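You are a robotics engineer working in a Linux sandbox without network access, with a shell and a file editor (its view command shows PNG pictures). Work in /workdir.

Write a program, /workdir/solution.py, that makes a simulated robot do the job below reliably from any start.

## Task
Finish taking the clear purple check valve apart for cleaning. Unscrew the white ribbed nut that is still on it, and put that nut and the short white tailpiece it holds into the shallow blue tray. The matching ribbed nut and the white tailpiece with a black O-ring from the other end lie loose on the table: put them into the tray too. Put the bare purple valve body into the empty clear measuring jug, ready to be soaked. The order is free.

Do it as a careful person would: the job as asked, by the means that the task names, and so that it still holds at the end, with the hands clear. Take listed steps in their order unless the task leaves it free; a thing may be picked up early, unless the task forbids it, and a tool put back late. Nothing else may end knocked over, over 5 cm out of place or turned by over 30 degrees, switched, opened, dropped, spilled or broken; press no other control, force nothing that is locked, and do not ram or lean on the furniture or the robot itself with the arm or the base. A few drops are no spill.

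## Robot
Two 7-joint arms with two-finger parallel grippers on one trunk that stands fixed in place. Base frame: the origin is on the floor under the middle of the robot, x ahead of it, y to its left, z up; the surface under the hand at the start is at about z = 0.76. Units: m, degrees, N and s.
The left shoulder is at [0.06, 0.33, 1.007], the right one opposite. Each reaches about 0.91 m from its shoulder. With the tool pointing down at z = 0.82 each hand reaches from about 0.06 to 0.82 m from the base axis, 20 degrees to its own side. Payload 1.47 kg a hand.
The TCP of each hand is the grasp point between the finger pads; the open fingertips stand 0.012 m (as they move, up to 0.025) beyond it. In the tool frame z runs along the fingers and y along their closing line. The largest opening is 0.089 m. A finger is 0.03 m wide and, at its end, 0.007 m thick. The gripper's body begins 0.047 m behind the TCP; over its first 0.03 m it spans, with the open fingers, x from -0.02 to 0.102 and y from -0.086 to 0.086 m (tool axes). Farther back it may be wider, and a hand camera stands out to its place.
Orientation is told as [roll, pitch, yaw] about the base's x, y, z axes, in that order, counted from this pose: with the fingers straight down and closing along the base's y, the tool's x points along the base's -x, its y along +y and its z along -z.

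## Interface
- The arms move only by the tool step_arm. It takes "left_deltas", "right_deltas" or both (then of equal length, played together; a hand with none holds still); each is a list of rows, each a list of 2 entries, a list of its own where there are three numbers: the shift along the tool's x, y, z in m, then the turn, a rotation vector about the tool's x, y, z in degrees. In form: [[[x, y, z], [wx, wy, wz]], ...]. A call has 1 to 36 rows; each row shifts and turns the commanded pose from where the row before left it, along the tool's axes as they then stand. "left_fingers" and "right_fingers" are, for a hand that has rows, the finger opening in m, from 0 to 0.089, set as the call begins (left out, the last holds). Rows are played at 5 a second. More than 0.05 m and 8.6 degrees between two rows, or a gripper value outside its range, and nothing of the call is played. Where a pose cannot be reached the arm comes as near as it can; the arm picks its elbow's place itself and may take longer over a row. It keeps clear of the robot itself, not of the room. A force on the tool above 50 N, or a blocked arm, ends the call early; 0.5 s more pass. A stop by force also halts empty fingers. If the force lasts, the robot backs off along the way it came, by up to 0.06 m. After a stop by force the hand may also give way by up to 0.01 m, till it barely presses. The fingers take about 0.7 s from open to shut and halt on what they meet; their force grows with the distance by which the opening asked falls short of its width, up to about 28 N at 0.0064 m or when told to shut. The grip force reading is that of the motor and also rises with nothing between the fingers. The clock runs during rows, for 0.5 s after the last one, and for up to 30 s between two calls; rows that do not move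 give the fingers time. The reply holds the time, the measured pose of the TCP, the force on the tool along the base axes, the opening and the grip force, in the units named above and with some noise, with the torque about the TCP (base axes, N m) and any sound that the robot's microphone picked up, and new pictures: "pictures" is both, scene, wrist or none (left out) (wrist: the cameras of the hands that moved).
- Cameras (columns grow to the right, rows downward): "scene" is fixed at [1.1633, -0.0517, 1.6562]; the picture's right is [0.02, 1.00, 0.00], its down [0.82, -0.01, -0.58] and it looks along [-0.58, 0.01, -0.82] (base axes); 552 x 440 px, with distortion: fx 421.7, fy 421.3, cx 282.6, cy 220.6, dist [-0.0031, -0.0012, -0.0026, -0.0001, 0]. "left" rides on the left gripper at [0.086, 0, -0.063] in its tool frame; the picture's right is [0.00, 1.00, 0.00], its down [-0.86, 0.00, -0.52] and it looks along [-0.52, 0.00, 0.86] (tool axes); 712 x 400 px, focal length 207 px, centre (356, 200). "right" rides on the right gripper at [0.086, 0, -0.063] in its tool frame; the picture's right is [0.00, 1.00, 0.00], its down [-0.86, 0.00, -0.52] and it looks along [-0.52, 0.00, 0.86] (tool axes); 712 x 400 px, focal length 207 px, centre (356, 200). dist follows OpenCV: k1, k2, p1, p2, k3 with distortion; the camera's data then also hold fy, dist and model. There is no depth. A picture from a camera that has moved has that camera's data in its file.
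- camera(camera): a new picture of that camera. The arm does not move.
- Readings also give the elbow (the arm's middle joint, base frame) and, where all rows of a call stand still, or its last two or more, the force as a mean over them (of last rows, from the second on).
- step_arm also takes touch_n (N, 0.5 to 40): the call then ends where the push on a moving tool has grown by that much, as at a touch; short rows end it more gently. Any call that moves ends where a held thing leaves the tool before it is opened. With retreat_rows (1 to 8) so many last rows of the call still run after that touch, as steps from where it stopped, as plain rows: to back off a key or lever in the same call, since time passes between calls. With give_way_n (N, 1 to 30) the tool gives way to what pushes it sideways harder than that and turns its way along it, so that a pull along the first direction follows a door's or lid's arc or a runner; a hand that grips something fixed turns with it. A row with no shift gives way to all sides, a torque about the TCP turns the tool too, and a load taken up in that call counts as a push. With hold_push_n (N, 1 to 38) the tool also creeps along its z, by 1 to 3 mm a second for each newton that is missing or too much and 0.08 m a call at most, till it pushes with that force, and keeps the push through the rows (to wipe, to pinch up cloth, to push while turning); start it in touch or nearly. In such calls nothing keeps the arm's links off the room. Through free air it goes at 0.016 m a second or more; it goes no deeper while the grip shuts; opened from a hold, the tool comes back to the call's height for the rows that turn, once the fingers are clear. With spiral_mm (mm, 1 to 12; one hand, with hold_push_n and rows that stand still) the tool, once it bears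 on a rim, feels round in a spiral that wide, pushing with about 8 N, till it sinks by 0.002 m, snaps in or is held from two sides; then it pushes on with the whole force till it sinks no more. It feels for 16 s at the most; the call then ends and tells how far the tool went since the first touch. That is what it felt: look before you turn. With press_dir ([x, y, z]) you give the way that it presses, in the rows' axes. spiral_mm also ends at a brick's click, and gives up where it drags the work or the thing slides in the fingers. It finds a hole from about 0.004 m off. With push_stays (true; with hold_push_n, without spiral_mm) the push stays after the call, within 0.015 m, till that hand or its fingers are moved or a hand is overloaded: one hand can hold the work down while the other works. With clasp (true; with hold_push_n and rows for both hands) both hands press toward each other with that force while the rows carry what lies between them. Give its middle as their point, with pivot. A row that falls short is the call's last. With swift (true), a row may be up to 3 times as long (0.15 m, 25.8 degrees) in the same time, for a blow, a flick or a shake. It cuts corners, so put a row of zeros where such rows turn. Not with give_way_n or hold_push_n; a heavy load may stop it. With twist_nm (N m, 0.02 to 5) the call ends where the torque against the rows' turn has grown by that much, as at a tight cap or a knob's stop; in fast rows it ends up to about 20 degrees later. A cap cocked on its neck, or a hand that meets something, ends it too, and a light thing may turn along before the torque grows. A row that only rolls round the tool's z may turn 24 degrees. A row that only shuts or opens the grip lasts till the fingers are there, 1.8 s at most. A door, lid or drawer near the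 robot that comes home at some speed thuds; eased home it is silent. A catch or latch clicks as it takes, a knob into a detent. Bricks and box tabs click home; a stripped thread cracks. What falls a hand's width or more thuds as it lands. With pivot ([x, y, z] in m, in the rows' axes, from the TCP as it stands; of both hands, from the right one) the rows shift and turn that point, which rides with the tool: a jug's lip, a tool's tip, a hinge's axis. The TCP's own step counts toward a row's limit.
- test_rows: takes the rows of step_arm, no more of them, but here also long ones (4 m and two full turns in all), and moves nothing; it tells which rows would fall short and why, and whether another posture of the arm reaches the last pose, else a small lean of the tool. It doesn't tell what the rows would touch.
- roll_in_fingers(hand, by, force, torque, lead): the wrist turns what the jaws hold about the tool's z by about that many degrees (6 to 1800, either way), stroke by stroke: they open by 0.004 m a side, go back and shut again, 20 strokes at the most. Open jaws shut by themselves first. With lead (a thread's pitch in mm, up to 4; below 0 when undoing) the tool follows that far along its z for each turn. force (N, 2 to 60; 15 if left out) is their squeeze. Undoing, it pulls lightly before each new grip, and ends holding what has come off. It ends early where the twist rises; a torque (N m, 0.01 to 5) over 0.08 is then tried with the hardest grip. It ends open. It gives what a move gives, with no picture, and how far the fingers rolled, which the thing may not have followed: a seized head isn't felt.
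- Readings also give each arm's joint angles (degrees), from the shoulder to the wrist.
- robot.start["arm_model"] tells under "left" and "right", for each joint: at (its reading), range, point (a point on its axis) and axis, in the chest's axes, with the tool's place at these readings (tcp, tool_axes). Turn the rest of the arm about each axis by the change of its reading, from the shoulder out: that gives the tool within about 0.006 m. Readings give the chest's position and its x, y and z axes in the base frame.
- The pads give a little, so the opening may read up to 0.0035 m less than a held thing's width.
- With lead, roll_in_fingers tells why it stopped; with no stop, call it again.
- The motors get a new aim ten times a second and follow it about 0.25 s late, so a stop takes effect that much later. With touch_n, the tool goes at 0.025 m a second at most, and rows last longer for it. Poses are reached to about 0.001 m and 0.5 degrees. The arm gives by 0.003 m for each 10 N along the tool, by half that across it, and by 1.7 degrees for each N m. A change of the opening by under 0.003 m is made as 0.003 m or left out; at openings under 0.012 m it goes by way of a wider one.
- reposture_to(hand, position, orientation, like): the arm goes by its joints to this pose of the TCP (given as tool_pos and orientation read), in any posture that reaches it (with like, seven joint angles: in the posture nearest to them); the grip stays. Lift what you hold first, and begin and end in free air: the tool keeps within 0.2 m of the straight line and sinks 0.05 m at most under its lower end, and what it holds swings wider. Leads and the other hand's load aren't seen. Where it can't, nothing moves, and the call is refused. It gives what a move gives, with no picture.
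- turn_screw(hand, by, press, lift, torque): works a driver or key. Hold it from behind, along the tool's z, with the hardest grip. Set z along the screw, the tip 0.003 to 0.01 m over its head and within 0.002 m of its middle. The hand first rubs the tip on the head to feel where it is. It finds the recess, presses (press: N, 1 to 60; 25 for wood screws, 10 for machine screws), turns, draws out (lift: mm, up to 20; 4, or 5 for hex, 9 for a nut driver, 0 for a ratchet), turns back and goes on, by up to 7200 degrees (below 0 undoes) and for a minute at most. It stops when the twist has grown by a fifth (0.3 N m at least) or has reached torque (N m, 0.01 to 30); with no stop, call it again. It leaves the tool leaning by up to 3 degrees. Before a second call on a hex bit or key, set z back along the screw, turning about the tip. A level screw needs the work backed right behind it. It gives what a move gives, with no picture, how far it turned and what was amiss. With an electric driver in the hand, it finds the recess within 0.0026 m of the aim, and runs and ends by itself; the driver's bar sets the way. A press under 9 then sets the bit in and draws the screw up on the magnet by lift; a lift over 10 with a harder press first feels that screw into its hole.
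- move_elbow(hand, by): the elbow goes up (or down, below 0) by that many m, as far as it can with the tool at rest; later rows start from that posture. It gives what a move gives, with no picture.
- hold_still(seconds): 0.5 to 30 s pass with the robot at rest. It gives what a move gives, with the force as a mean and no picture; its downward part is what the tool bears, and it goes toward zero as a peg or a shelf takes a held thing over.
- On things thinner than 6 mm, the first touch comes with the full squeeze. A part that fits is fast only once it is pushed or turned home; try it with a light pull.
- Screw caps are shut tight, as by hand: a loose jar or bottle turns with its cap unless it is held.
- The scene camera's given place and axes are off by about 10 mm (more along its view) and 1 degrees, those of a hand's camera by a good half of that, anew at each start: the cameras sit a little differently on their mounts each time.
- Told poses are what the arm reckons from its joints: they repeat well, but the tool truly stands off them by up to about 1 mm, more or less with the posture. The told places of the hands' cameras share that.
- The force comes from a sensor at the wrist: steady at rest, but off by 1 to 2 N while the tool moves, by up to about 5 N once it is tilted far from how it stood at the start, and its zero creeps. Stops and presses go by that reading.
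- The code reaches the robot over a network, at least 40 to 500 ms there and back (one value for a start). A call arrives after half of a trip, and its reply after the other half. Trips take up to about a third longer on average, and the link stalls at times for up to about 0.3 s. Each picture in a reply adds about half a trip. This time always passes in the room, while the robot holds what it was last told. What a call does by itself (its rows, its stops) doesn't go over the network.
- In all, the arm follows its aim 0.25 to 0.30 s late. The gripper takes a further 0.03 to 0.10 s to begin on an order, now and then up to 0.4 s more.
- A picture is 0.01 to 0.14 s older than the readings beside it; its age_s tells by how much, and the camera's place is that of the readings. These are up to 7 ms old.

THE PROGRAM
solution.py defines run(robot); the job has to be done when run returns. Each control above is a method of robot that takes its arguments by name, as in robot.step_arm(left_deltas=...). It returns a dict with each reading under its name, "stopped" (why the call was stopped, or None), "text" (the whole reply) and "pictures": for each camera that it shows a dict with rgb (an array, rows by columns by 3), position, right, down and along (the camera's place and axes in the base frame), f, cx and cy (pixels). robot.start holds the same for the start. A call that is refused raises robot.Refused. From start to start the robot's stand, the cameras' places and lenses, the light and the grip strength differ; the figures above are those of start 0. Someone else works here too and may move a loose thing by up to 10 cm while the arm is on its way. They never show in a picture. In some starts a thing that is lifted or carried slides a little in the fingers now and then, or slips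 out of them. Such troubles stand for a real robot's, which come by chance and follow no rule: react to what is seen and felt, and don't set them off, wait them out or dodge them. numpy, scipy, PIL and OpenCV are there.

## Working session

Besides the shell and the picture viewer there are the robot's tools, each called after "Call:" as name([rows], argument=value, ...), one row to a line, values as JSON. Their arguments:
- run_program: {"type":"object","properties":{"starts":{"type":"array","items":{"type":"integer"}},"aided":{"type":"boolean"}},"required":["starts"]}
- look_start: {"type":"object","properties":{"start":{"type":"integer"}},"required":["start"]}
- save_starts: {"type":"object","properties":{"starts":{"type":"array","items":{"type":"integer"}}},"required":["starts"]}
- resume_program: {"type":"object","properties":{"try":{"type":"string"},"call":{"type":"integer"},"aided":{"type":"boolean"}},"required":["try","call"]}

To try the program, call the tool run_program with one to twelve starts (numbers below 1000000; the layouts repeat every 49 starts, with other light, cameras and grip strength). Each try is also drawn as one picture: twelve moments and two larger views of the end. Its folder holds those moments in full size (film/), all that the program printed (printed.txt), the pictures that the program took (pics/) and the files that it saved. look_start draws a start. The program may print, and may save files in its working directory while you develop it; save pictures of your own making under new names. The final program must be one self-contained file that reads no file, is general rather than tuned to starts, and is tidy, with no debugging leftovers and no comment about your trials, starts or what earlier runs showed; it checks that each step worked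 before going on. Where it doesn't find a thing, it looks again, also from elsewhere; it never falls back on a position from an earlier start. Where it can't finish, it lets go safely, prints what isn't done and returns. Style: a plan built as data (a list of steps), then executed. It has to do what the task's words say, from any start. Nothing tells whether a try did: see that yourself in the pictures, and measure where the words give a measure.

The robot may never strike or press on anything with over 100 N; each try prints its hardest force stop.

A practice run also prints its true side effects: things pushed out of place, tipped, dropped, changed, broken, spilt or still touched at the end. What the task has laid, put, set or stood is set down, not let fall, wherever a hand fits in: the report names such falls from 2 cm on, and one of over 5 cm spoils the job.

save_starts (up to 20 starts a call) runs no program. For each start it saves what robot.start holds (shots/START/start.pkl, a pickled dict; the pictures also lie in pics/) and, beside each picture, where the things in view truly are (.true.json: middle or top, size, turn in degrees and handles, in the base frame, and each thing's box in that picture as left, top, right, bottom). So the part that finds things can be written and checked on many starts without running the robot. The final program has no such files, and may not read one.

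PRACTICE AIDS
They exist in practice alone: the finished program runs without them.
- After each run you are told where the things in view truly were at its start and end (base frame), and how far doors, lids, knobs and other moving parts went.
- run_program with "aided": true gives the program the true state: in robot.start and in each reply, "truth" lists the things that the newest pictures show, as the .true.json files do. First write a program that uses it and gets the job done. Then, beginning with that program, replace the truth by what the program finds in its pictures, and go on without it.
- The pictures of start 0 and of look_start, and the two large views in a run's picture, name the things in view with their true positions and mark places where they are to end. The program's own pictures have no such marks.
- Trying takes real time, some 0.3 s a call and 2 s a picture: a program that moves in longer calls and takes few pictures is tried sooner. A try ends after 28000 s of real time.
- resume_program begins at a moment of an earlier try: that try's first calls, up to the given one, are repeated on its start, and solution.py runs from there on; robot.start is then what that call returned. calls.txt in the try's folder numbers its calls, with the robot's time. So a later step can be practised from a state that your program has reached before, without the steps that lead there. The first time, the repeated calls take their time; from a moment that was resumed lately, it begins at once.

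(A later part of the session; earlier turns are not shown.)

Call:
run_program(starts=[0,1,2,3,4], aided=true)

```text
start 0: the program ran to its end; ended at 327 s after 169 calls; force stops 0; side effects: none; picture: runs/018_start0/film.png
truly, at the start (base frame, m): clear check valve middle [0.674, 0.05, 0.791], turned -24.0 degrees; outlet tailpiece middle [0.641, -0.023, 0.791], turned 156.0 degrees; blue parts tray middle [0.59, -0.15, 0.77], turned -90.0 degrees; inlet tailpiece middle [0.5, 0.05, 0.776], turned -90.0 degrees; parts tray top [0.59, -0.15, 0.764], turned -90.0 degrees; inlet union nut middle [0.47, -0.05, 0.774], turned -90.0 degrees; measuring jug middle [0.915, 0.0, 0.832], turned 0.0 degrees; inlet o-ring middle [0.5, 0.05, 0.791], turned -90.0 degrees
truly, at the end (base frame, m): clear check valve middle [0.904, -0.002, 0.827], turned 49.0 degrees; outlet tailpiece middle [0.588, -0.146, 0.78], turned 100.0 degrees; blue parts tray middle [0.56, -0.198, 0.77], turned -90.0 degrees; inlet tailpiece middle [0.528, -0.256, 0.78], turned -92.0 degrees; parts tray top [0.56, -0.198, 0.764], turned -90.0 degrees; inlet union nut middle [0.583, -0.232, 0.778], turned -100.0 degrees; measuring jug middle [0.913, 0.0, 0.832], turned 0.0 degrees; inlet o-ring middle [0.528, -0.256, 0.795], turned -92.0 degrees
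truly, parts that move: desk sign back leaf turns from -20 (shut) to 0 (open) degrees: 0 at the start, 0 to 0 on the way, 0 at the end; white ball valve handle turns from 90 (shut) to 0 (open) degrees: 0 at the start, 0 to 0 on the way, 0 at the end; valve flap turns from 0 (shut) to 50 (open) degrees: -0 at the start, -0 to -0 on the way, -0 at the end
Trouble on the way to "the left camera is calibrated": the views of the tray do not agree
Done.

start 1: the program ran to its end; ended at 336 s after 156 calls; force stops 0; side effects: none; picture: runs/018_start1/film.png
truly, at the start (base frame, m): clear check valve middle [0.674, 0.1, 0.791], turned -24.0 degrees; outlet tailpiece middle [0.641, 0.027, 0.791], turned 156.0 degrees; blue parts tray middle [0.59, -0.1, 0.77], turned -90.0 degrees; inlet tailpiece middle [0.5, 0.1, 0.776], turned -90.0 degrees; parts tray top [0.59, -0.1, 0.764], turned -90.0 degrees; inlet union nut middle [0.47, 0.0, 0.774], turned -90.0 degrees; measuring jug middle [0.915, 0.05, 0.832], turned 0.0 degrees; inlet o-ring middle [0.5, 0.1, 0.791], turned -90.0 degrees
truly, at the end (base frame, m): clear check valve middle [0.903, 0.046, 0.827], turned 49.0 degrees; outlet tailpiece middle [0.619, -0.047, 0.78], turned 108.0 degrees; blue parts tray middle [0.59, -0.1, 0.77], turned -90.0 degrees; inlet tailpiece middle [0.556, -0.156, 0.78], turned -91.0 degrees; parts tray top [0.59, -0.1, 0.764], turned -90.0 degrees; inlet union nut middle [0.611, -0.131, 0.778], turned -104.0 degrees; measuring jug middle [0.914, 0.05, 0.832], turned 0.0 degrees; grey tailpiece middle [0.61, -0.54, 0.82], turned 90.0 degrees
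truly, parts that move: desk sign back leaf turns from -20 (shut) to 0 (open) degrees: 0 at the start, 0 to 0 on the way, 0 at the end; valve flap turns from 0 (shut) to 50 (open) degrees: -0 at the start, -0 to -0 on the way, -0 at the end
Done.

start 2: the program ran to its end; ended at 291 s after 154 calls; force stops 0; side effects: none; picture: runs/018_start2/film.png
truly, at the start (base frame, m): clear check valve middle [0.624, 0.05, 0.791], turned -24.0 degrees; outlet tailpiece middle [0.591, -0.023, 0.791], turned 156.0 degrees; blue parts tray middle [0.54, -0.15, 0.77], turned -90.0 degrees; inlet tailpiece middle [0.45, 0.05, 0.776], turned -90.0 degrees; parts tray top [0.54, -0.15, 0.764], turned -90.0 degrees; inlet union nut middle [0.42, -0.05, 0.774], turned -90.0 degrees; measuring jug middle [0.865, 0.0, 0.832], turned 0.0 degrees; inlet o-ring middle [0.45, 0.05, 0.791], turned -90.0 degrees
truly, at the end (base frame, m): clear check valve middle [0.851, -0.002, 0.827], turned 46.0 degrees; outlet tailpiece middle [0.567, -0.096, 0.78], turned 100.0 degrees; blue parts tray middle [0.54, -0.15, 0.77], turned -90.0 degrees; inlet tailpiece middle [0.509, -0.207, 0.78], turned -89.0 degrees; parts tray top [0.54, -0.15, 0.764], turned -90.0 degrees; inlet union nut middle [0.563, -0.181, 0.778], turned -102.0 degrees; measuring jug middle [0.865, 0.0, 0.832], turned 0.0 degrees; inlet o-ring middle [0.509, -0.207, 0.795], turned -89.0 degrees; grey tailpiece middle [0.56, -0.59, 0.82], turned 90.0 degrees; grey union nut middle [0.56, -0.59, 0.801], turned -90.0 degrees; grey pipe union middle [0.56, -0.59, 0.782], turned -90.0 degrees
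truly, parts that move: desk sign back leaf turns from -20 (shut) to 0 (open) degrees: 0 at the start, 0 to 0 on the way, 0 at the end; valve flap turns from 0 (shut) to 50 (open) degrees: -0 at the start, -0 to -0 on the way, -0 at the end
Done.

start 3: the program ran to its end; ended at 320 s after 156 calls; force stops 0; side effects: none; picture: runs/018_start3/film.png
truly, at the start (base frame, m): clear check valve middle [0.624, 0.15, 0.791], turned -24.0 degrees; outlet tailpiece middle [0.591, 0.077, 0.791], turned 156.0 degrees; blue parts tray middle [0.54, -0.05, 0.77], turned -90.0 degrees; inlet tailpiece middle [0.45, 0.15, 0.776], turned -90.0 degrees; parts tray top [0.54, -0.05, 0.764], turned -90.0 degrees; inlet union nut middle [0.42, 0.05, 0.774], turned -90.0 degrees; measuring jug middle [0.865, 0.1, 0.832], turned 0.0 degrees; inlet o-ring middle [0.45, 0.15, 0.791], turned -90.0 degrees
truly, at the end (base frame, m): clear check valve middle [0.85, 0.097, 0.827], turned 44.0 degrees; outlet tailpiece middle [0.566, 0.004, 0.78], turned 111.0 degrees; blue parts tray middle [0.54, -0.05, 0.77], turned -90.0 degrees; inlet tailpiece middle [0.507, -0.106, 0.78], turned -90.0 degrees; parts tray top [0.54, -0.05, 0.764], turned -90.0 degrees; inlet union nut middle [0.564, -0.083, 0.778], turned -115.0 degrees; measuring jug middle [0.864, 0.102, 0.832], turned 0.0 degrees; grey tailpiece middle [0.56, -0.49, 0.82], turned 90.0 degrees; grey union nut middle [0.56, -0.49, 0.801], turned -90.0 degrees; grey pipe union middle [0.56, -0.49, 0.782], turned -90.0 degrees
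truly, parts that move: desk sign back leaf turns from -20 (shut) to 0 (open) degrees: 0 at the start, 0 to 0 on the way, 0 at the end; valve flap turns from 0 (shut) to 50 (open) degrees: -0 at the start, -0 to -0 on the way, -0 at the end
Done.

start 4: the program ran to its end; ended at 336 s after 155 calls; force stops 0; side effects: none; picture: runs/018_start4/film.png
truly, at the start (base frame, m): clear check valve middle [0.624, 0.1, 0.791], turned -24.0 degrees; outlet tailpiece middle [0.591, 0.027, 0.791], turned 156.0 degrees; blue parts tray middle [0.54, -0.1, 0.77], turned -90.0 degrees; inlet tailpiece middle [0.45, 0.1, 0.776], turned -90.0 degrees; parts tray top [0.54, -0.1, 0.764], turned -90.0 degrees; inlet union nut middle [0.42, 0.0, 0.774], turned -90.0 degrees; measuring jug middle [0.865, 0.05, 0.832], turned 0.0 degrees; inlet o-ring middle [0.45, 0.1, 0.791], turned -90.0 degrees; outlet union nut middle [0.599, 0.044, 0.791], turned -24.0 degrees
truly, at the end (base frame, m): clear check valve middle [0.848, 0.047, 0.827], turned 36.0 degrees; outlet tailpiece middle [0.568, -0.047, 0.78], turned 75.0 degrees; blue parts tray middle [0.54, -0.1, 0.77], turned -90.0 degrees; inlet tailpiece middle [0.508, -0.158, 0.78], turned -92.0 degrees; parts tray top [0.54, -0.1, 0.764], turned -90.0 degrees; inlet union nut middle [0.562, -0.132, 0.778], turned -116.0 degrees; measuring jug middle [0.865, 0.05, 0.832], turned 0.0 degrees; grey tailpiece middle [0.56, -0.54, 0.82], turned 90.0 degrees; grey union nut middle [0.56, -0.54, 0.801], turned -90.0 degrees; grey pipe union middle [0.56, -0.54, 0.782], turned -90.0 degrees; inlet o-ring middle [0.508, -0.158, 0.795], turned -92.0 degrees
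truly, parts that move: desk sign back leaf turns from -20 (shut) to 0 (open) degrees: 0 at the start, 0 to 0 on the way, 0 at the end; valve flap turns from 0 (shut) to 50 (open) degrees: -0 at the start, -0 to -0 on the way, -0 at the end
Done.
```

View /workdir/runs/018_start0/film.png

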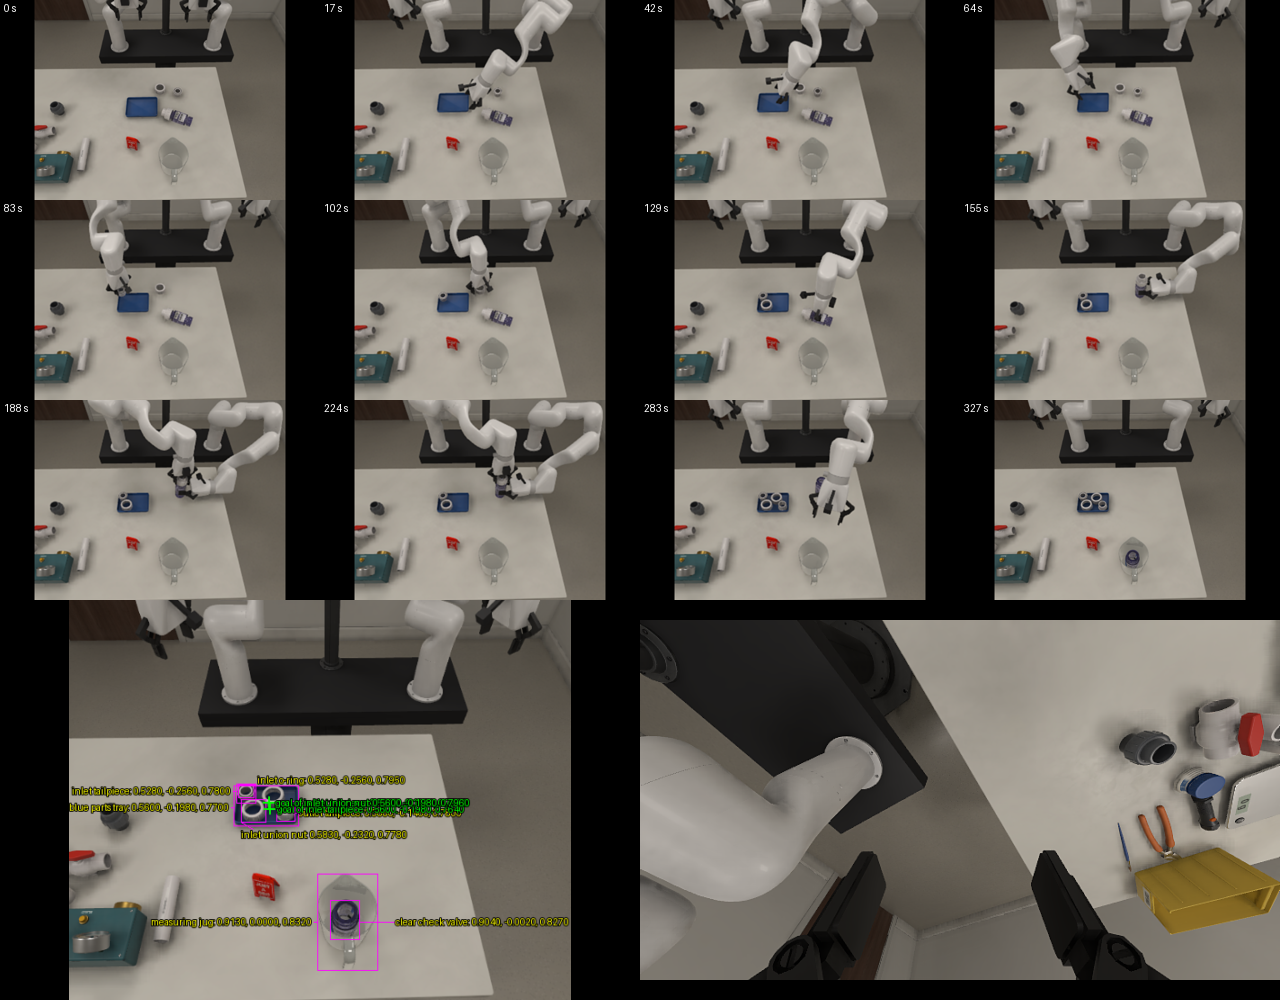

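```bash
cd /workdir; sed -n '/STEP the valve is held/,$p' runs/018_start0/log.txt | cut -c1-200
```

```text
STEP the valve is held while its nut is on it t=148.1 cpu=6
   #80 t149.0 l n1 [0.5005 0.1189 0.8336] h-89 t90 F [4.8 -1.2 4.8] T [0.70 0.04 -0.71] w 0.0888 [-62 69 61 125 44 46 -142]  
   take the valve cost 0.00 room 8.5
      moved clear check valve [0.501, 0.058, 0.864] -> [0.502, 0.064, 0.823] 0
      moved outlet tailpiece [0.501, 0.058, 0.943] -> [0.502, 0.064, 0.903] 180
      moved outlet union nut [0.501, 0.058, 0.925] -> [0.502, 0.064, 0.885] 0
   #81 pic 26 left
      refit valve [0.502 0.066 0.824] tilt 0 s=0.62 ERR [0.1 1.8 0.5] (0) by [2.0 6.1 0.0]
   #82 t150.2 l n1 [0.5021 0.1246 0.8336] h-90 t90 F [4.6 -1.4 4.9] T [0.71 0.03 -0.68] w 0.0888 [-62 69 61 124 43 48 -142]  
   #83 t153.2 l n12 [0.5022 0.0692 0.8238] h-90 t90 F [4.2 -1.4 5.0] T [0.72 0.04 -0.63] w 0.0888 [-56 74 63 124 47 40 -145]  
   #84 t155.0 l n1 [0.5022 0.0692 0.8237] h-89 t90 F [4.8 -1.2 4.9] T [0.75 0.05 -0.69] w 0.0604 [-56 74 63 124 47 40 -145]  
STEP the nut is unscrewed and laid in the tray t=155.0 cpu=7
   #85 t158.7 r n14 [0.5014 0.0659 0.9836] h72 t0 F [-0.3 0.1 0.4] T [-0.02 -0.05 0.01] w 0.08 [25 25 22 83 -10 74 -24]  
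   take the nut on the valve cost 0.00 room 54.5
   #86 pic 27 right
   #87 t164.2 r n23 [0.5016 0.0661 0.9843] h-108 t0 F [-0.1 0.0 0.4] T [-0.01 -0.01 0.00] w 0.08 [44 24 -3 83 1 73 149]  
   take the nut on the valve cost 0.00 room 54.5
   #88 pic 28 right
   #89 t166.5 r n3 [0.5023 0.0617 0.9377] h-108 t0 F [-0.2 0.2 0.4] T [-0.04 -0.04 0.01] w 0.08 [44 25 -3 89 2 66 148]  
   #90 t169.0 r n9 [0.5036 0.0628 0.8932] h-108 t0 F [-0.4 -0.1 0.4] T [0.01 -0.06 0.01] w 0.08 [44 27 -3 93 2 60 148]  
   reach_for_nut valve [0.503 0.063 0.824] tilt 0 s=0.57 ERR [-0.2 -1.4 0.1] (0) | nut [0.503 0.063 0.885] tilt 0 s=0.00 ERR [-0.0 -1.1 0.1] (0)
   #91 t170.8 r n1 [0.5032 0.0633 0.8941] h-108 t0 F [-0.8 2.1 2.8] T [0.02 -0.04 -0.01] w 0.0628 [44 27 -3 92 2 60 149]  
   #92 t172.7 r n6 [0.5041 0.0628 0.8940] h-80 t0 F [-1.2 0.4 2.6] T [-0.05 -0.14 -0.99] w 0.0616 [40 27 1 92 -1 60 122]  
   #93 t176.1 r n14 [0.5030 0.0635 0.8960] h-168 t0 F [-1.7 4.1 0.1] T [0.17 0.07 -0.02] w 0.0616 [5 36 48 91 -29 66 -133]  
   #94 t177.2 r n1 [0.5040 0.0623 0.8960] h-168 t0 F [-0.3 -0.3 0.5] T [0.03 -0.06 0.00] w 0.0756 [5 36 48 91 -29 66 -133]  
   #95 t180.6 r n14 [0.5039 0.0631 0.8960] h-108 t0 F [-0.6 0.2 0.5] T [-0.05 -0.10 0.01] w 0.0756 [45 28 -4 92 2 61 148]  
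   #96 t182.4 r n1 [0.5034 0.0628 0.8964] h-108 t0 F [-0.9 1.7 0.6] T [0.04 -0.07 0.02] w 0.0616 [45 27 -4 92 2 61 148]  
   #97 t184.3 r n6 [0.5039 0.0632 0.8966] h-78 t0 F [-0.1 1.8 2.5] T [-0.39 0.05 -0.06] w 0.0616 [41 27 1 92 -0 61 120]  
   #98 t187.7 r n14 [0.5029 0.0632 0.8989] h-168 t0 F [-1.8 1.3 1.6] T [0.18 -0.20 -0.05] w 0.0616 [5 36 47 91 -28 66 -134]  
   #99 t188.8 r n1 [0.5041 0.0619 0.8988] h-168 t0 F [-0.3 -0.3 0.6] T [0.04 -0.05 0.01] w 0.0752 [5 36 47 91 -28 66 -134]  
   #100 t192.3 r n14 [0.5030 0.0630 0.8990] h-108 t0 F [-0.5 -0.1 0.6] T [0.00 -0.08 0.02] w 0.0752 [45 27 -4 92 2 61 148]  
   #101 t194.1 r n1 [0.5032 0.0630 0.8989] h-108 t0 F [-0.9 0.0 0.8] T [-0.01 -0.09 -0.02] w 0.0612 [45 27 -4 92 2 61 148]  
   #102 t196.0 r n6 [0.5035 0.0627 0.8991] h-78 t0 F [0.1 0.6 0.7] T [-0.06 -0.07 -0.02] w 0.0612 [41 27 0 92 -0 61 120]  
   #103 t199.4 r n14 [0.5032 0.0633 0.9012] h-168 t0 F [-2.5 0.4 -0.1] T [0.65 -0.07 -0.06] w 0.0612 [5 36 47 91 -28 66 -134]  
   #104 t201.3 r n1 [0.5029 0.0634 0.9012] h-168 t0 F [-0.3 0.0 0.6] T [-0.01 -0.05 0.00] w 0.0752 [5 36 47 91 -28 66 -134]  
   #105 t204.9 r n14 [0.5031 0.0626 0.9018] h-108 t0 F [-0.2 0.4 1.2] T [-0.05 -0.02 0.01] w 0.0752 [45 27 -4 92 2 62 148]  
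   #106 t206.7 r n1 [0.5031 0.0626 0.9019] h-108 t0 F [-0.9 -0.1 0.5] T [-0.02 -0.07 0.02] w 0.0612 [45 27 -4 92 2 62 148]  
   #107 t208.6 r n6 [0.5038 0.0627 0.9025] h-78 t0 F [-0.3 -0.1 3.2] T [0.00 -0.01 -0.04] w 0.0612 [41 27 0 92 -0 62 120]  
   #108 t212.0 r n14 [0.5032 0.0631 0.9047] h-168 t0 F [-2.0 4.1 0.0] T [0.06 0.03 -0.03] w 0.0612 [5 35 47 90 -27 66 -134]  
   #109 t213.1 r n1 [0.5037 0.0627 0.9047] h-168 t0 F [-0.4 0.2 0.7] T [-0.04 -0.06 0.01] w 0.0752 [6 35 47 90 -27 66 -134]  
   #110 t216.6 r n14 [0.5033 0.0627 0.9030] h-108 t0 F [-0.6 0.1 0.5] T [-0.03 -0.09 0.00] w 0.0752 [45 27 -4 92 2 62 148]  
   #111 t218.3 r n1 [0.5033 0.0631 0.9041] h-108 t0 F [-2.5 -1.7 4.0] T [0.12 -0.20 -0.04] w 0.0616 [45 27 -4 92 2 62 148]  
   #112 t220.3 r n6 [0.5038 0.0632 0.9043] h-78 t0 F [-1.6 -0.4 4.5] T [-0.16 -0.09 -0.05] w 0.0616 [41 27 0 91 -0 62 120]  
   #113 t223.8 r n14 [0.5032 0.0630 0.9059] h-168 t0 F [-1.7 1.8 0.5] T [0.02 -0.09 0.00] w 0.0612 [6 35 46 90 -27 66 -134]  
   #114 t226.6 r n11 [0.5031 0.0624 0.9156] h-168 t0 F [-0.6 0.2 0.3] T [-0.03 -0.10 0.01] w 0.0612 [6 34 47 90 -26 68 -134]  
   #115 t227.5 r n1 [0.5031 0.0624 0.9156] h-168 t0 F [-0.5 0.2 0.3] T [-0.04 -0.07 0.01] w 0.0612 [6 34 47 90 -26 68 -134]  
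   #116 t229.3 r n5 [0.5033 0.0628 0.9610] h-168 t0 F [-0.6 0.1 0.2] T [-0.03 -0.11 0.00] w 0.0612 [6 32 48 85 -24 74 -136]  
   #117 t231.5 r n3 [0.5197 -0.0465 0.9606] h-168 t0 F [-0.5 -0.2 0.2] T [0.02 -0.08 0.00] w 0.0612 [-12 20 50 100 -17 68 -149]  
   #118 t233.2 r n5 [0.5370 -0.1800 0.8327] h167 t0 F [-0.7 0.1 0.3] T [-0.01 -0.07 0.00] w 0.0612 [-20 21 40 120 -19 46 -137]  
   take a place in the tray cost 0.63 room 4.9
      moved outlet union nut [0.503, 0.064, 0.885] -> [0.539, -0.181, 0.818] 0
   #119 pic 29 right
   see_load nut [0.541 -0.181 0.818] tilt 0 s=0.79 ERR [1.5 0.2 0.1] (0) sup 0.79
      refit tray [0.562 -0.199 0.760] tilt 0 s=0.66 ERR [2.5 -0.8 0.0] (0) by [2.2 -0.3 0.0]
   #120 t235.3 r n1 [0.5377 -0.1813 0.8413] h167 t0 F [-0.5 0.2 0.3] T [-0.03 -0.06 -0.01] w 0.0612 [-21 20 40 119 -18 47 -138]  
   take a place in the tray cost 0.55 room 5.0
   #121 t237.1 r n6 [0.5364 -0.1800 0.8120] h167 t0 F [-0.1 0.1 0.2] T [-0.02 -0.03 0.01] w 0.0612 [-19 23 38 120 -21 43 -135]  
   #122 t239.9 r n11 [0.5367 -0.1802 0.7931] h167 t1 F [-0.4 -0.2 0.8] T [0.01 -0.05 0.00] w 0.0612 [-18 26 36 120 -24 41 -133] STOP 
   #123 t240.9 r n1 [0.5359 -0.1799 0.7932] h167 t1 F [-0.4 0.0 0.5] T [-0.01 -0.07 0.01] w 0.0672 [-18 26 36 120 -24 41 -133]  
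   #124 t242.2 r n3 [0.5361 -0.1801 0.8479] h167 t1 F [0.1 0.1 0.1] T [-0.04 0.01 0.00] w 0.0672 [-21 19 41 119 -17 48 -137]  
   #125 t246.2 r n16 [0.5371 -0.2304 0.8819] h49 t31 F [-0.7 -0.6 0.5] T [0.02 -0.08 0.00] w 0.0888 [-29 1 37 139 51 25 -85]  
   take a viewpoint cost 0.00 room 70.4
      moved outlet union nut [0.539, -0.181, 0.818] -> [0.539, -0.181, 0.778] 0
   #126 pic 30 right
      refit tray [0.560 -0.199 0.760] tilt 0 s=0.80 ERR [0.5 -0.7 0.0] (0) by [-2.0 0.1 0.0]
      refit tailpiece [0.529 -0.257 0.780] tilt 0 s=0.97 ERR [0.8 -0.8 0.0] (0) by [-0.2 0.2 0.0]
      refit nut [0.584 -0.233 0.778] tilt 0 s=1.00 ERR [1.1 -1.0 0.5] (0) by [-0.4 0.3 0.0]
      refit nut [0.539 -0.181 0.778] tilt 0 s=1.00 ERR [-0.2 -0.3 0.5] (0) by [0.6 -0.3 0.0]
   see_tray 
        tray [0.560 -0.199 0.760] tilt 0 s=0.80 ERR [0.5 -0.7 0.0] (0)
        tailpiece [0.529 -0.257 0.780] tilt 0 s=0.97 ERR [0.8 -0.8 0.0] (0)
        nut [0.584 -0.233 0.778] tilt 0 s=1.00 ERR [1.1 -1.0 0.5] (0)
        nut [0.539 -0.181 0.778] tilt 0 s=1.00 ERR [-0.2 -0.3 0.5] (0)
STEP the tailpiece is lifted off and laid in the tray t=246.2 cpu=8
   #127 t249.1 r n8 [0.5033 0.0651 0.9891] h42 t0 F [-0.3 -0.2 1.2] T [0.03 -0.06 0.00] w 0.0748 [10 31 44 80 -21 78 13]  
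   take the valve body with its tailpiece cost 0.00 room 13.1
   #128 pic 31 right
      refit valve body with its tailpiece [0.505 0.062 0.824] tilt 0 s=0.62 ERR [1.6 -2.4 0.1] (0) by [1.3 -1.6 0.0]
   #129 t252.3 r n12 [0.5057 0.0612 0.9287] h42 t1 F [-0.6 0.3 0.6] T [-0.05 -0.09 0.01] w 0.0748 [9 32 42 88 -23 69 13]  
   #130 t254.2 r n1 [0.5055 0.0616 0.9287] h42 t1 F [-0.1 0.0 0.7] T [-0.01 -0.03 0.01] w 0.0424 [9 32 42 88 -23 69 14]  
   #131 t255.2 r n2 [0.5056 0.0619 0.9469] h42 t1 F [-0.3 0.1 0.1] T [-0.03 -0.05 0.01] w 0.0424 [9 32 42 86 -22 72 13]  
   #132 t257.5 r n3 [0.5423 -0.0313 0.9463] h42 t1 F [-0.4 0.0 0.2] T [0.00 -0.08 0.00] w 0.0424 [-4 26 44 94 -19 69 3]  
   #133 t259.2 r n4 [0.5883 -0.1463 0.8509] h39 t0 F [-0.5 0.3 0.4] T [-0.06 -0.07 0.00] w 0.0424 [-14 30 38 104 -22 54 -5]  
   take a place in the tray cost 0.51 room 4.8
      moved outlet tailpiece [0.505, 0.063, 0.903] -> [0.588, -0.146, 0.826] 179
   #134 pic 32 right
   see_load tailpiece [0.588 -0.146 0.826] tilt 0 s=0.00 ERR [0.1 0.3 0.3] (179) sup 0.72
      refit tray [0.560 -0.198 0.760] tilt 0 s=0.71 ERR [0.4 -0.3 0.0] (0) by [-0.1 0.4 0.0]
   #135 t261.3 r n1 [0.5883 -0.1460 0.8520] h40 t0 F [-0.4 0.2 0.3] T [-0.03 -0.07 0.00] w 0.0424 [-14 30 38 104 -22 54 -6]  
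   take a place in the tray cost 0.50 room 4.8
   #136 t263.3 r n6 [0.5881 -0.1455 0.8246] h39 t0 F [-0.5 0.3 0.2] T [-0.04 -0.08 0.02] w 0.0424 [-12 32 36 104 -24 52 -5]  
   #137 t266.0 r n12 [0.5878 -0.1462 0.8054] h39 t0 F [0.0 0.2 1.0] T [0.00 -0.02 0.01] w 0.0424 [-12 34 35 105 -25 49 -4] STOP 
   #138 t267.1 r n1 [0.5878 -0.1462 0.8054] h39 t0 F [0.0 0.0 0.7] T [-0.01 -0.01 0.01] w 0.0484 [-12 34 35 105 -25 49 -4]  
   #139 t268.3 r n3 [0.5870 -0.1460 0.8602] h39 t0 F [-0.5 0.1 0.3] T [-0.02 -0.08 0.01] w 0.0484 [-13 28 37 104 -20 55 -6]  
   #140 t270.2 r n5 [0.5348 -0.2297 0.8814] h50 t31 F [-0.8 -0.4 0.5] T [0.01 -0.07 -0.02] w 0.0884 [-64 0 72 139 52 25 -86]  
   take a viewpoint cost 0.00 room 70.5
      moved outlet tailpiece [0.588, -0.146, 0.826] -> [0.588, -0.146, 0.78] 180
   #141 pic 33 right
      refit tray [0.560 -0.199 0.760] tilt 0 s=0.79 ERR [0.1 -0.9 0.0] (0) by [-0.3 -0.6 0.0]
      refit tailpiece [0.529 -0.257 0.780] tilt 0 s=0.99 ERR [0.6 -0.9 0.0] (0) by [0.1 0.1 0.0]
      refit nut [0.584 -0.233 0.778] tilt 0 s=1.00 ERR [0.8 -1.2 0.5] (0) by [0.1 0.0 0.0]
      refit nut [0.539 -0.181 0.778] tilt 0 s=0.99 ERR [-0.2 -0.4 0.5] (0) by [0.3 0.1 0.0]
      refit tailpiece [0.588 -0.146 0.780] tilt 0 s=0.99 ERR [-0.0 0.2 0.0] (180) by [0.9 0.4 0.0]
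   see_tray 
        tray [0.560 -0.199 0.760] tilt 0 s=0.79 ERR [0.1 -0.9 0.0] (0)
        tailpiece [0.529 -0.257 0.780] tilt 0 s=0.99 ERR [0.6 -0.9 0.0] (0)
        nut [0.584 -0.233 0.778] tilt 0 s=1.00 ERR [0.8 -1.2 0.5] (0)
        nut [0.539 -0.181 0.778] tilt 0 s=0.99 ERR [-0.2 -0.4 0.5] (0)
        tailpiece [0.588 -0.146 0.780] tilt 0 s=0.99 ERR [-0.0 0.2 0.0] (180)
STEP the bare body is in the jug t=270.2 cpu=8
   #142 t271.8 l n1 [0.5027 0.0699 0.8237] h-89 t90 F [4.5 -1.5 5.1] T [0.74 0.04 -0.67] w 0.0888 [-56 74 63 124 47 40 -145]  
   #143 t273.1 l n3 [0.5013 0.1248 0.8231] h-89 t90 F [4.2 -1.7 4.7] T [0.68 0.04 -0.63] w 0.0888 [-62 71 60 124 43 47 -143]  
   #144 t275.8 r n10 [0.3007 -0.4012 1.0999] h60 t0 F [-0.2 0.2 0.5] T [-0.03 -0.03 0.00] w 0.0884 [-59 -50 23 130 18 97 -101]  
   take its parking place cost 0.00 room 328.0
   #145 reposture right [-3 -44 -8 131 -6 93 -69] None
   #146 t279.7 l n4 [0.6340 0.0905 0.8235] h-90 t90 F [4.4 -1.7 4.4] T [0.65 0.04 -0.65] w 0.0888 [-42 79 59 93 39 53 -131]  
   #147 t282.8 l n12 [0.7949 0.0520 1.0130] h-21 t31 F [2.3 0.6 0.2] T [-0.07 0.30 -0.10] w 0.0888 [23 44 -3 58 3 47 -2]  
   take a viewpoint cost 1.55 room 104.8
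   #148 pic 34 left
      refit jug [0.901 -0.001 0.760] tilt 0 s=0.54 ERR [1.2 -0.7 0.0] (0) by [-6.2 -7.8 0.0]
   see_jug jug [0.901 -0.001 0.760] tilt 0 s=0.54 ERR [1.2 -1.0 0.0] (0)
   #149 t285.7 l n9 [0.4708 0.1199 0.9207] h-61 t65 F [4.6 -0.4 2.2] T [0.26 0.46 -0.51] w 0.0796 [-26 -11 38 152 110 51 -138]  
   take the valve body cost 0.00 room 112.8
   #150 pic 35 left
      refit valve body [0.502 0.065 0.824] tilt 0 s=0.64 ERR [-0.9 0.9 1.1] (0) by [-2.5 3.1 0.0]
   #151 t286.8 l n1 [0.4692 0.1228 0.9213] h-61 t65 F [4.3 -0.8 1.9] T [0.26 0.42 -0.46] w 0.0796 [-26 -11 37 152 109 52 -138]  
   #152 t290.2 l n14 [0.4999 0.0688 0.8914] h-61 t65 F [4.5 -0.7 2.5] T [0.32 0.47 -0.48] w 0.0796 [-22 6 42 142 117 40 -149]  
   #153 t292.1 l n1 [0.4997 0.0693 0.8913] h-61 t65 F [4.3 -0.7 2.3] T [0.27 0.46 -0.45] w 0.0516 [-22 6 42 142 117 40 -149]  
   #154 t293.7 l n5 [0.4993 0.0692 0.9411] h-61 t65 F [4.1 -0.8 0.6] T [0.30 0.43 -0.43] w 0.0516 [-22 -5 41 143 112 43 -136]  
   #155 t296.0 l n7 [0.7674 0.0548 0.9410] h-46 t65 F [4.0 -0.4 0.2] T [0.19 0.47 -0.35] w 0.0512 [-5 42 34 87 90 11 -121]  
   take the jug cost -0.01 room 30.1
      moved clear check valve [0.503, 0.064, 0.823] -> [0.773, 0.051, 0.87] 1
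   #156 pic 36 left
      refit jug [0.900 -0.001 0.760] tilt 0 s=0.42 ERR [0.2 -1.0 0.0] (0) by [-1.0 -0.0 0.0]
   see_jug jug [0.901 -0.001 0.760] tilt 0 s=0.42 ERR [0.6 -0.9 0.0] (0)
   #157 t297.9 l n3 [0.7671 0.0548 1.0523] h-46 t65 F [4.3 -0.5 0.3] T [0.20 0.48 -0.36] w 0.0512 [-0 30 26 88 70 16 -92]  
   #158 t300.3 l n4 [0.8972 0.0032 1.0505] h-21 t65 F [4.0 0.6 -0.7] T [-0.01 0.38 -0.26] w 0.0512 [27 74 -25 22 33 21 -10]  
   #159 t302.1 l n1 [0.8945 -0.0016 1.0534] h-22 t65 F [3.7 0.0 -0.5] T [0.02 0.39 -0.20] w 0.0512 [26 75 -26 19 32 23 -9]  
   take the inside of the jug cost 3.00 room 1.6
   #160 t308.0 l n26 [0.8965 -0.0002 0.9231] h-22 t65 F [3.9 0.8 -0.5] T [-0.01 0.39 -0.27] w 0.0512 [28 80 -15 30 34 6 -19]  
   #161 t310.5 l n9 [0.8964 -0.0001 0.9010] h-22 t65 F [3.6 0.0 0.3] T [0.03 0.38 -0.22] w 0.0512 [27 85 -16 25 32 6 -16]  
   #162 t311.5 l n1 [0.8965 -0.0001 0.9011] h-22 t65 F [4.8 0.5 2.4] T [0.08 0.38 -0.30] w 0.0568 [26 85 -16 25 32 7 -16]  
   #163 t312.9 l n3 [0.8965 -0.0001 0.9551] h-22 t65 F [3.8 0.3 0.8] T [-0.01 0.33 -0.21] w 0.0568 [28 76 -16 34 34 8 -19]  
   #164 t315.6 l n5 [0.7891 0.0432 1.0114] h-21 t31 F [2.0 0.6 -0.2] T [-0.09 0.25 -0.09] w 0.0888 [36 46 -27 58 25 49 -11]  
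   take a viewpoint cost 1.55 room 104.8
      moved clear check valve [0.773, 0.051, 0.87] -> [0.904, -0.002, 0.827] 0
   #165 pic 37 left
      refit jug [0.900 -0.000 0.760] tilt 0 s=0.51 ERR [2.2 -0.4 0.0] (0) by [-0.4 0.5 0.0]
   see_jug jug [0.900 -0.000 0.760] tilt 0 s=0.52 ERR [2.2 -0.3 0.0] (0)
   see_all 
        tray [0.560 -0.199 0.760] tilt 0 s=0.79 ERR [0.1 -0.9 0.0] (0)
        jug [0.900 -0.000 0.760] tilt 0 s=0.52 ERR [2.2 -0.2 0.0] (0)
        valve body [0.900 -0.000 0.827] tilt 0 s=0.00 ERR [-3.8 1.8 -0.5] (0)
        tailpiece [0.529 -0.257 0.780] tilt 0 s=0.99 ERR [0.6 -0.9 0.0] (0)
        nut [0.584 -0.233 0.778] tilt 0 s=1.00 ERR [0.8 -1.2 0.5] (0)
        nut [0.539 -0.181 0.778] tilt 0 s=0.99 ERR [-0.2 -0.4 0.5] (0)
        tailpiece [0.588 -0.146 0.780] tilt 0 s=0.99 ERR [-0.0 0.2 0.0] (180)
        signs ['[0.80 -0.19]']
STEP a last look at the tray is taken t=315.6 cpu=10
   #166 t321.2 l n16 [0.2988 0.3976 1.1019] h-60 t0 F [0.4 0.4 0.0] T [-0.07 0.06 0.00] w 0.0888 [36 -54 -27 130 -22 100 -45]  
   take its parking place cost 0.00 room 328.0
   #167 t323.9 r n10 [0.5341 -0.2313 0.8804] h49 t31 F [-0.4 -0.9 0.7] T [0.05 -0.05 0.01] w 0.0884 [19 0 -10 139 52 26 -86]  
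   take a viewpoint cost 0.00 room 70.5
   #168 pic 38 right
      refit tray [0.560 -0.199 0.760] tilt 0 s=0.79 ERR [0.1 -1.1 0.0] (0) by [-0.0 -0.2 0.0]
      refit tailpiece [0.529 -0.257 0.780] tilt 0 s=0.98 ERR [0.5 -1.0 0.0] (0) by [-0.0 0.1 0.0]
      refit nut [0.584 -0.233 0.778] tilt 0 s=1.00 ERR [0.8 -1.2 0.5] (0) by [0.0 0.1 0.0]
      refit nut [0.539 -0.182 0.778] tilt 0 s=1.00 ERR [-0.3 -0.5 0.5] (0) by [-0.1 0.0 0.0]
      refit tailpiece [0.588 -0.146 0.780] tilt 0 s=0.99 ERR [-0.1 0.1 0.0] (180) by [-0.0 0.0 0.0]
   see_tray 
        tray [0.560 -0.199 0.760] tilt 0 s=0.79 ERR [0.1 -1.1 0.0] (0)
        tailpiece [0.529 -0.257 0.780] tilt 0 s=0.98 ERR [0.5 -1.0 0.0] (0)
        nut [0.584 -0.233 0.778] tilt 0 s=1.00 ERR [0.8 -1.2 0.5] (0)
        nut [0.539 -0.182 0.778] tilt 0 s=1.00 ERR [-0.3 -0.5 0.5] (0)
        tailpiece [0.588 -0.146 0.780] tilt 0 s=0.99 ERR [-0.1 0.1 0.0] (180)
   #169 t326.9 r n10 [0.2993 -0.3996 1.0994] h60 t0 F [-0.2 -0.2 0.4] T [0.03 -0.05 0.00] w 0.0884 [-1 -45 -9 132 -6 93 -68]  
   take its parking place cost 0.00 room 328.0
END 326.9 cpu=10
```

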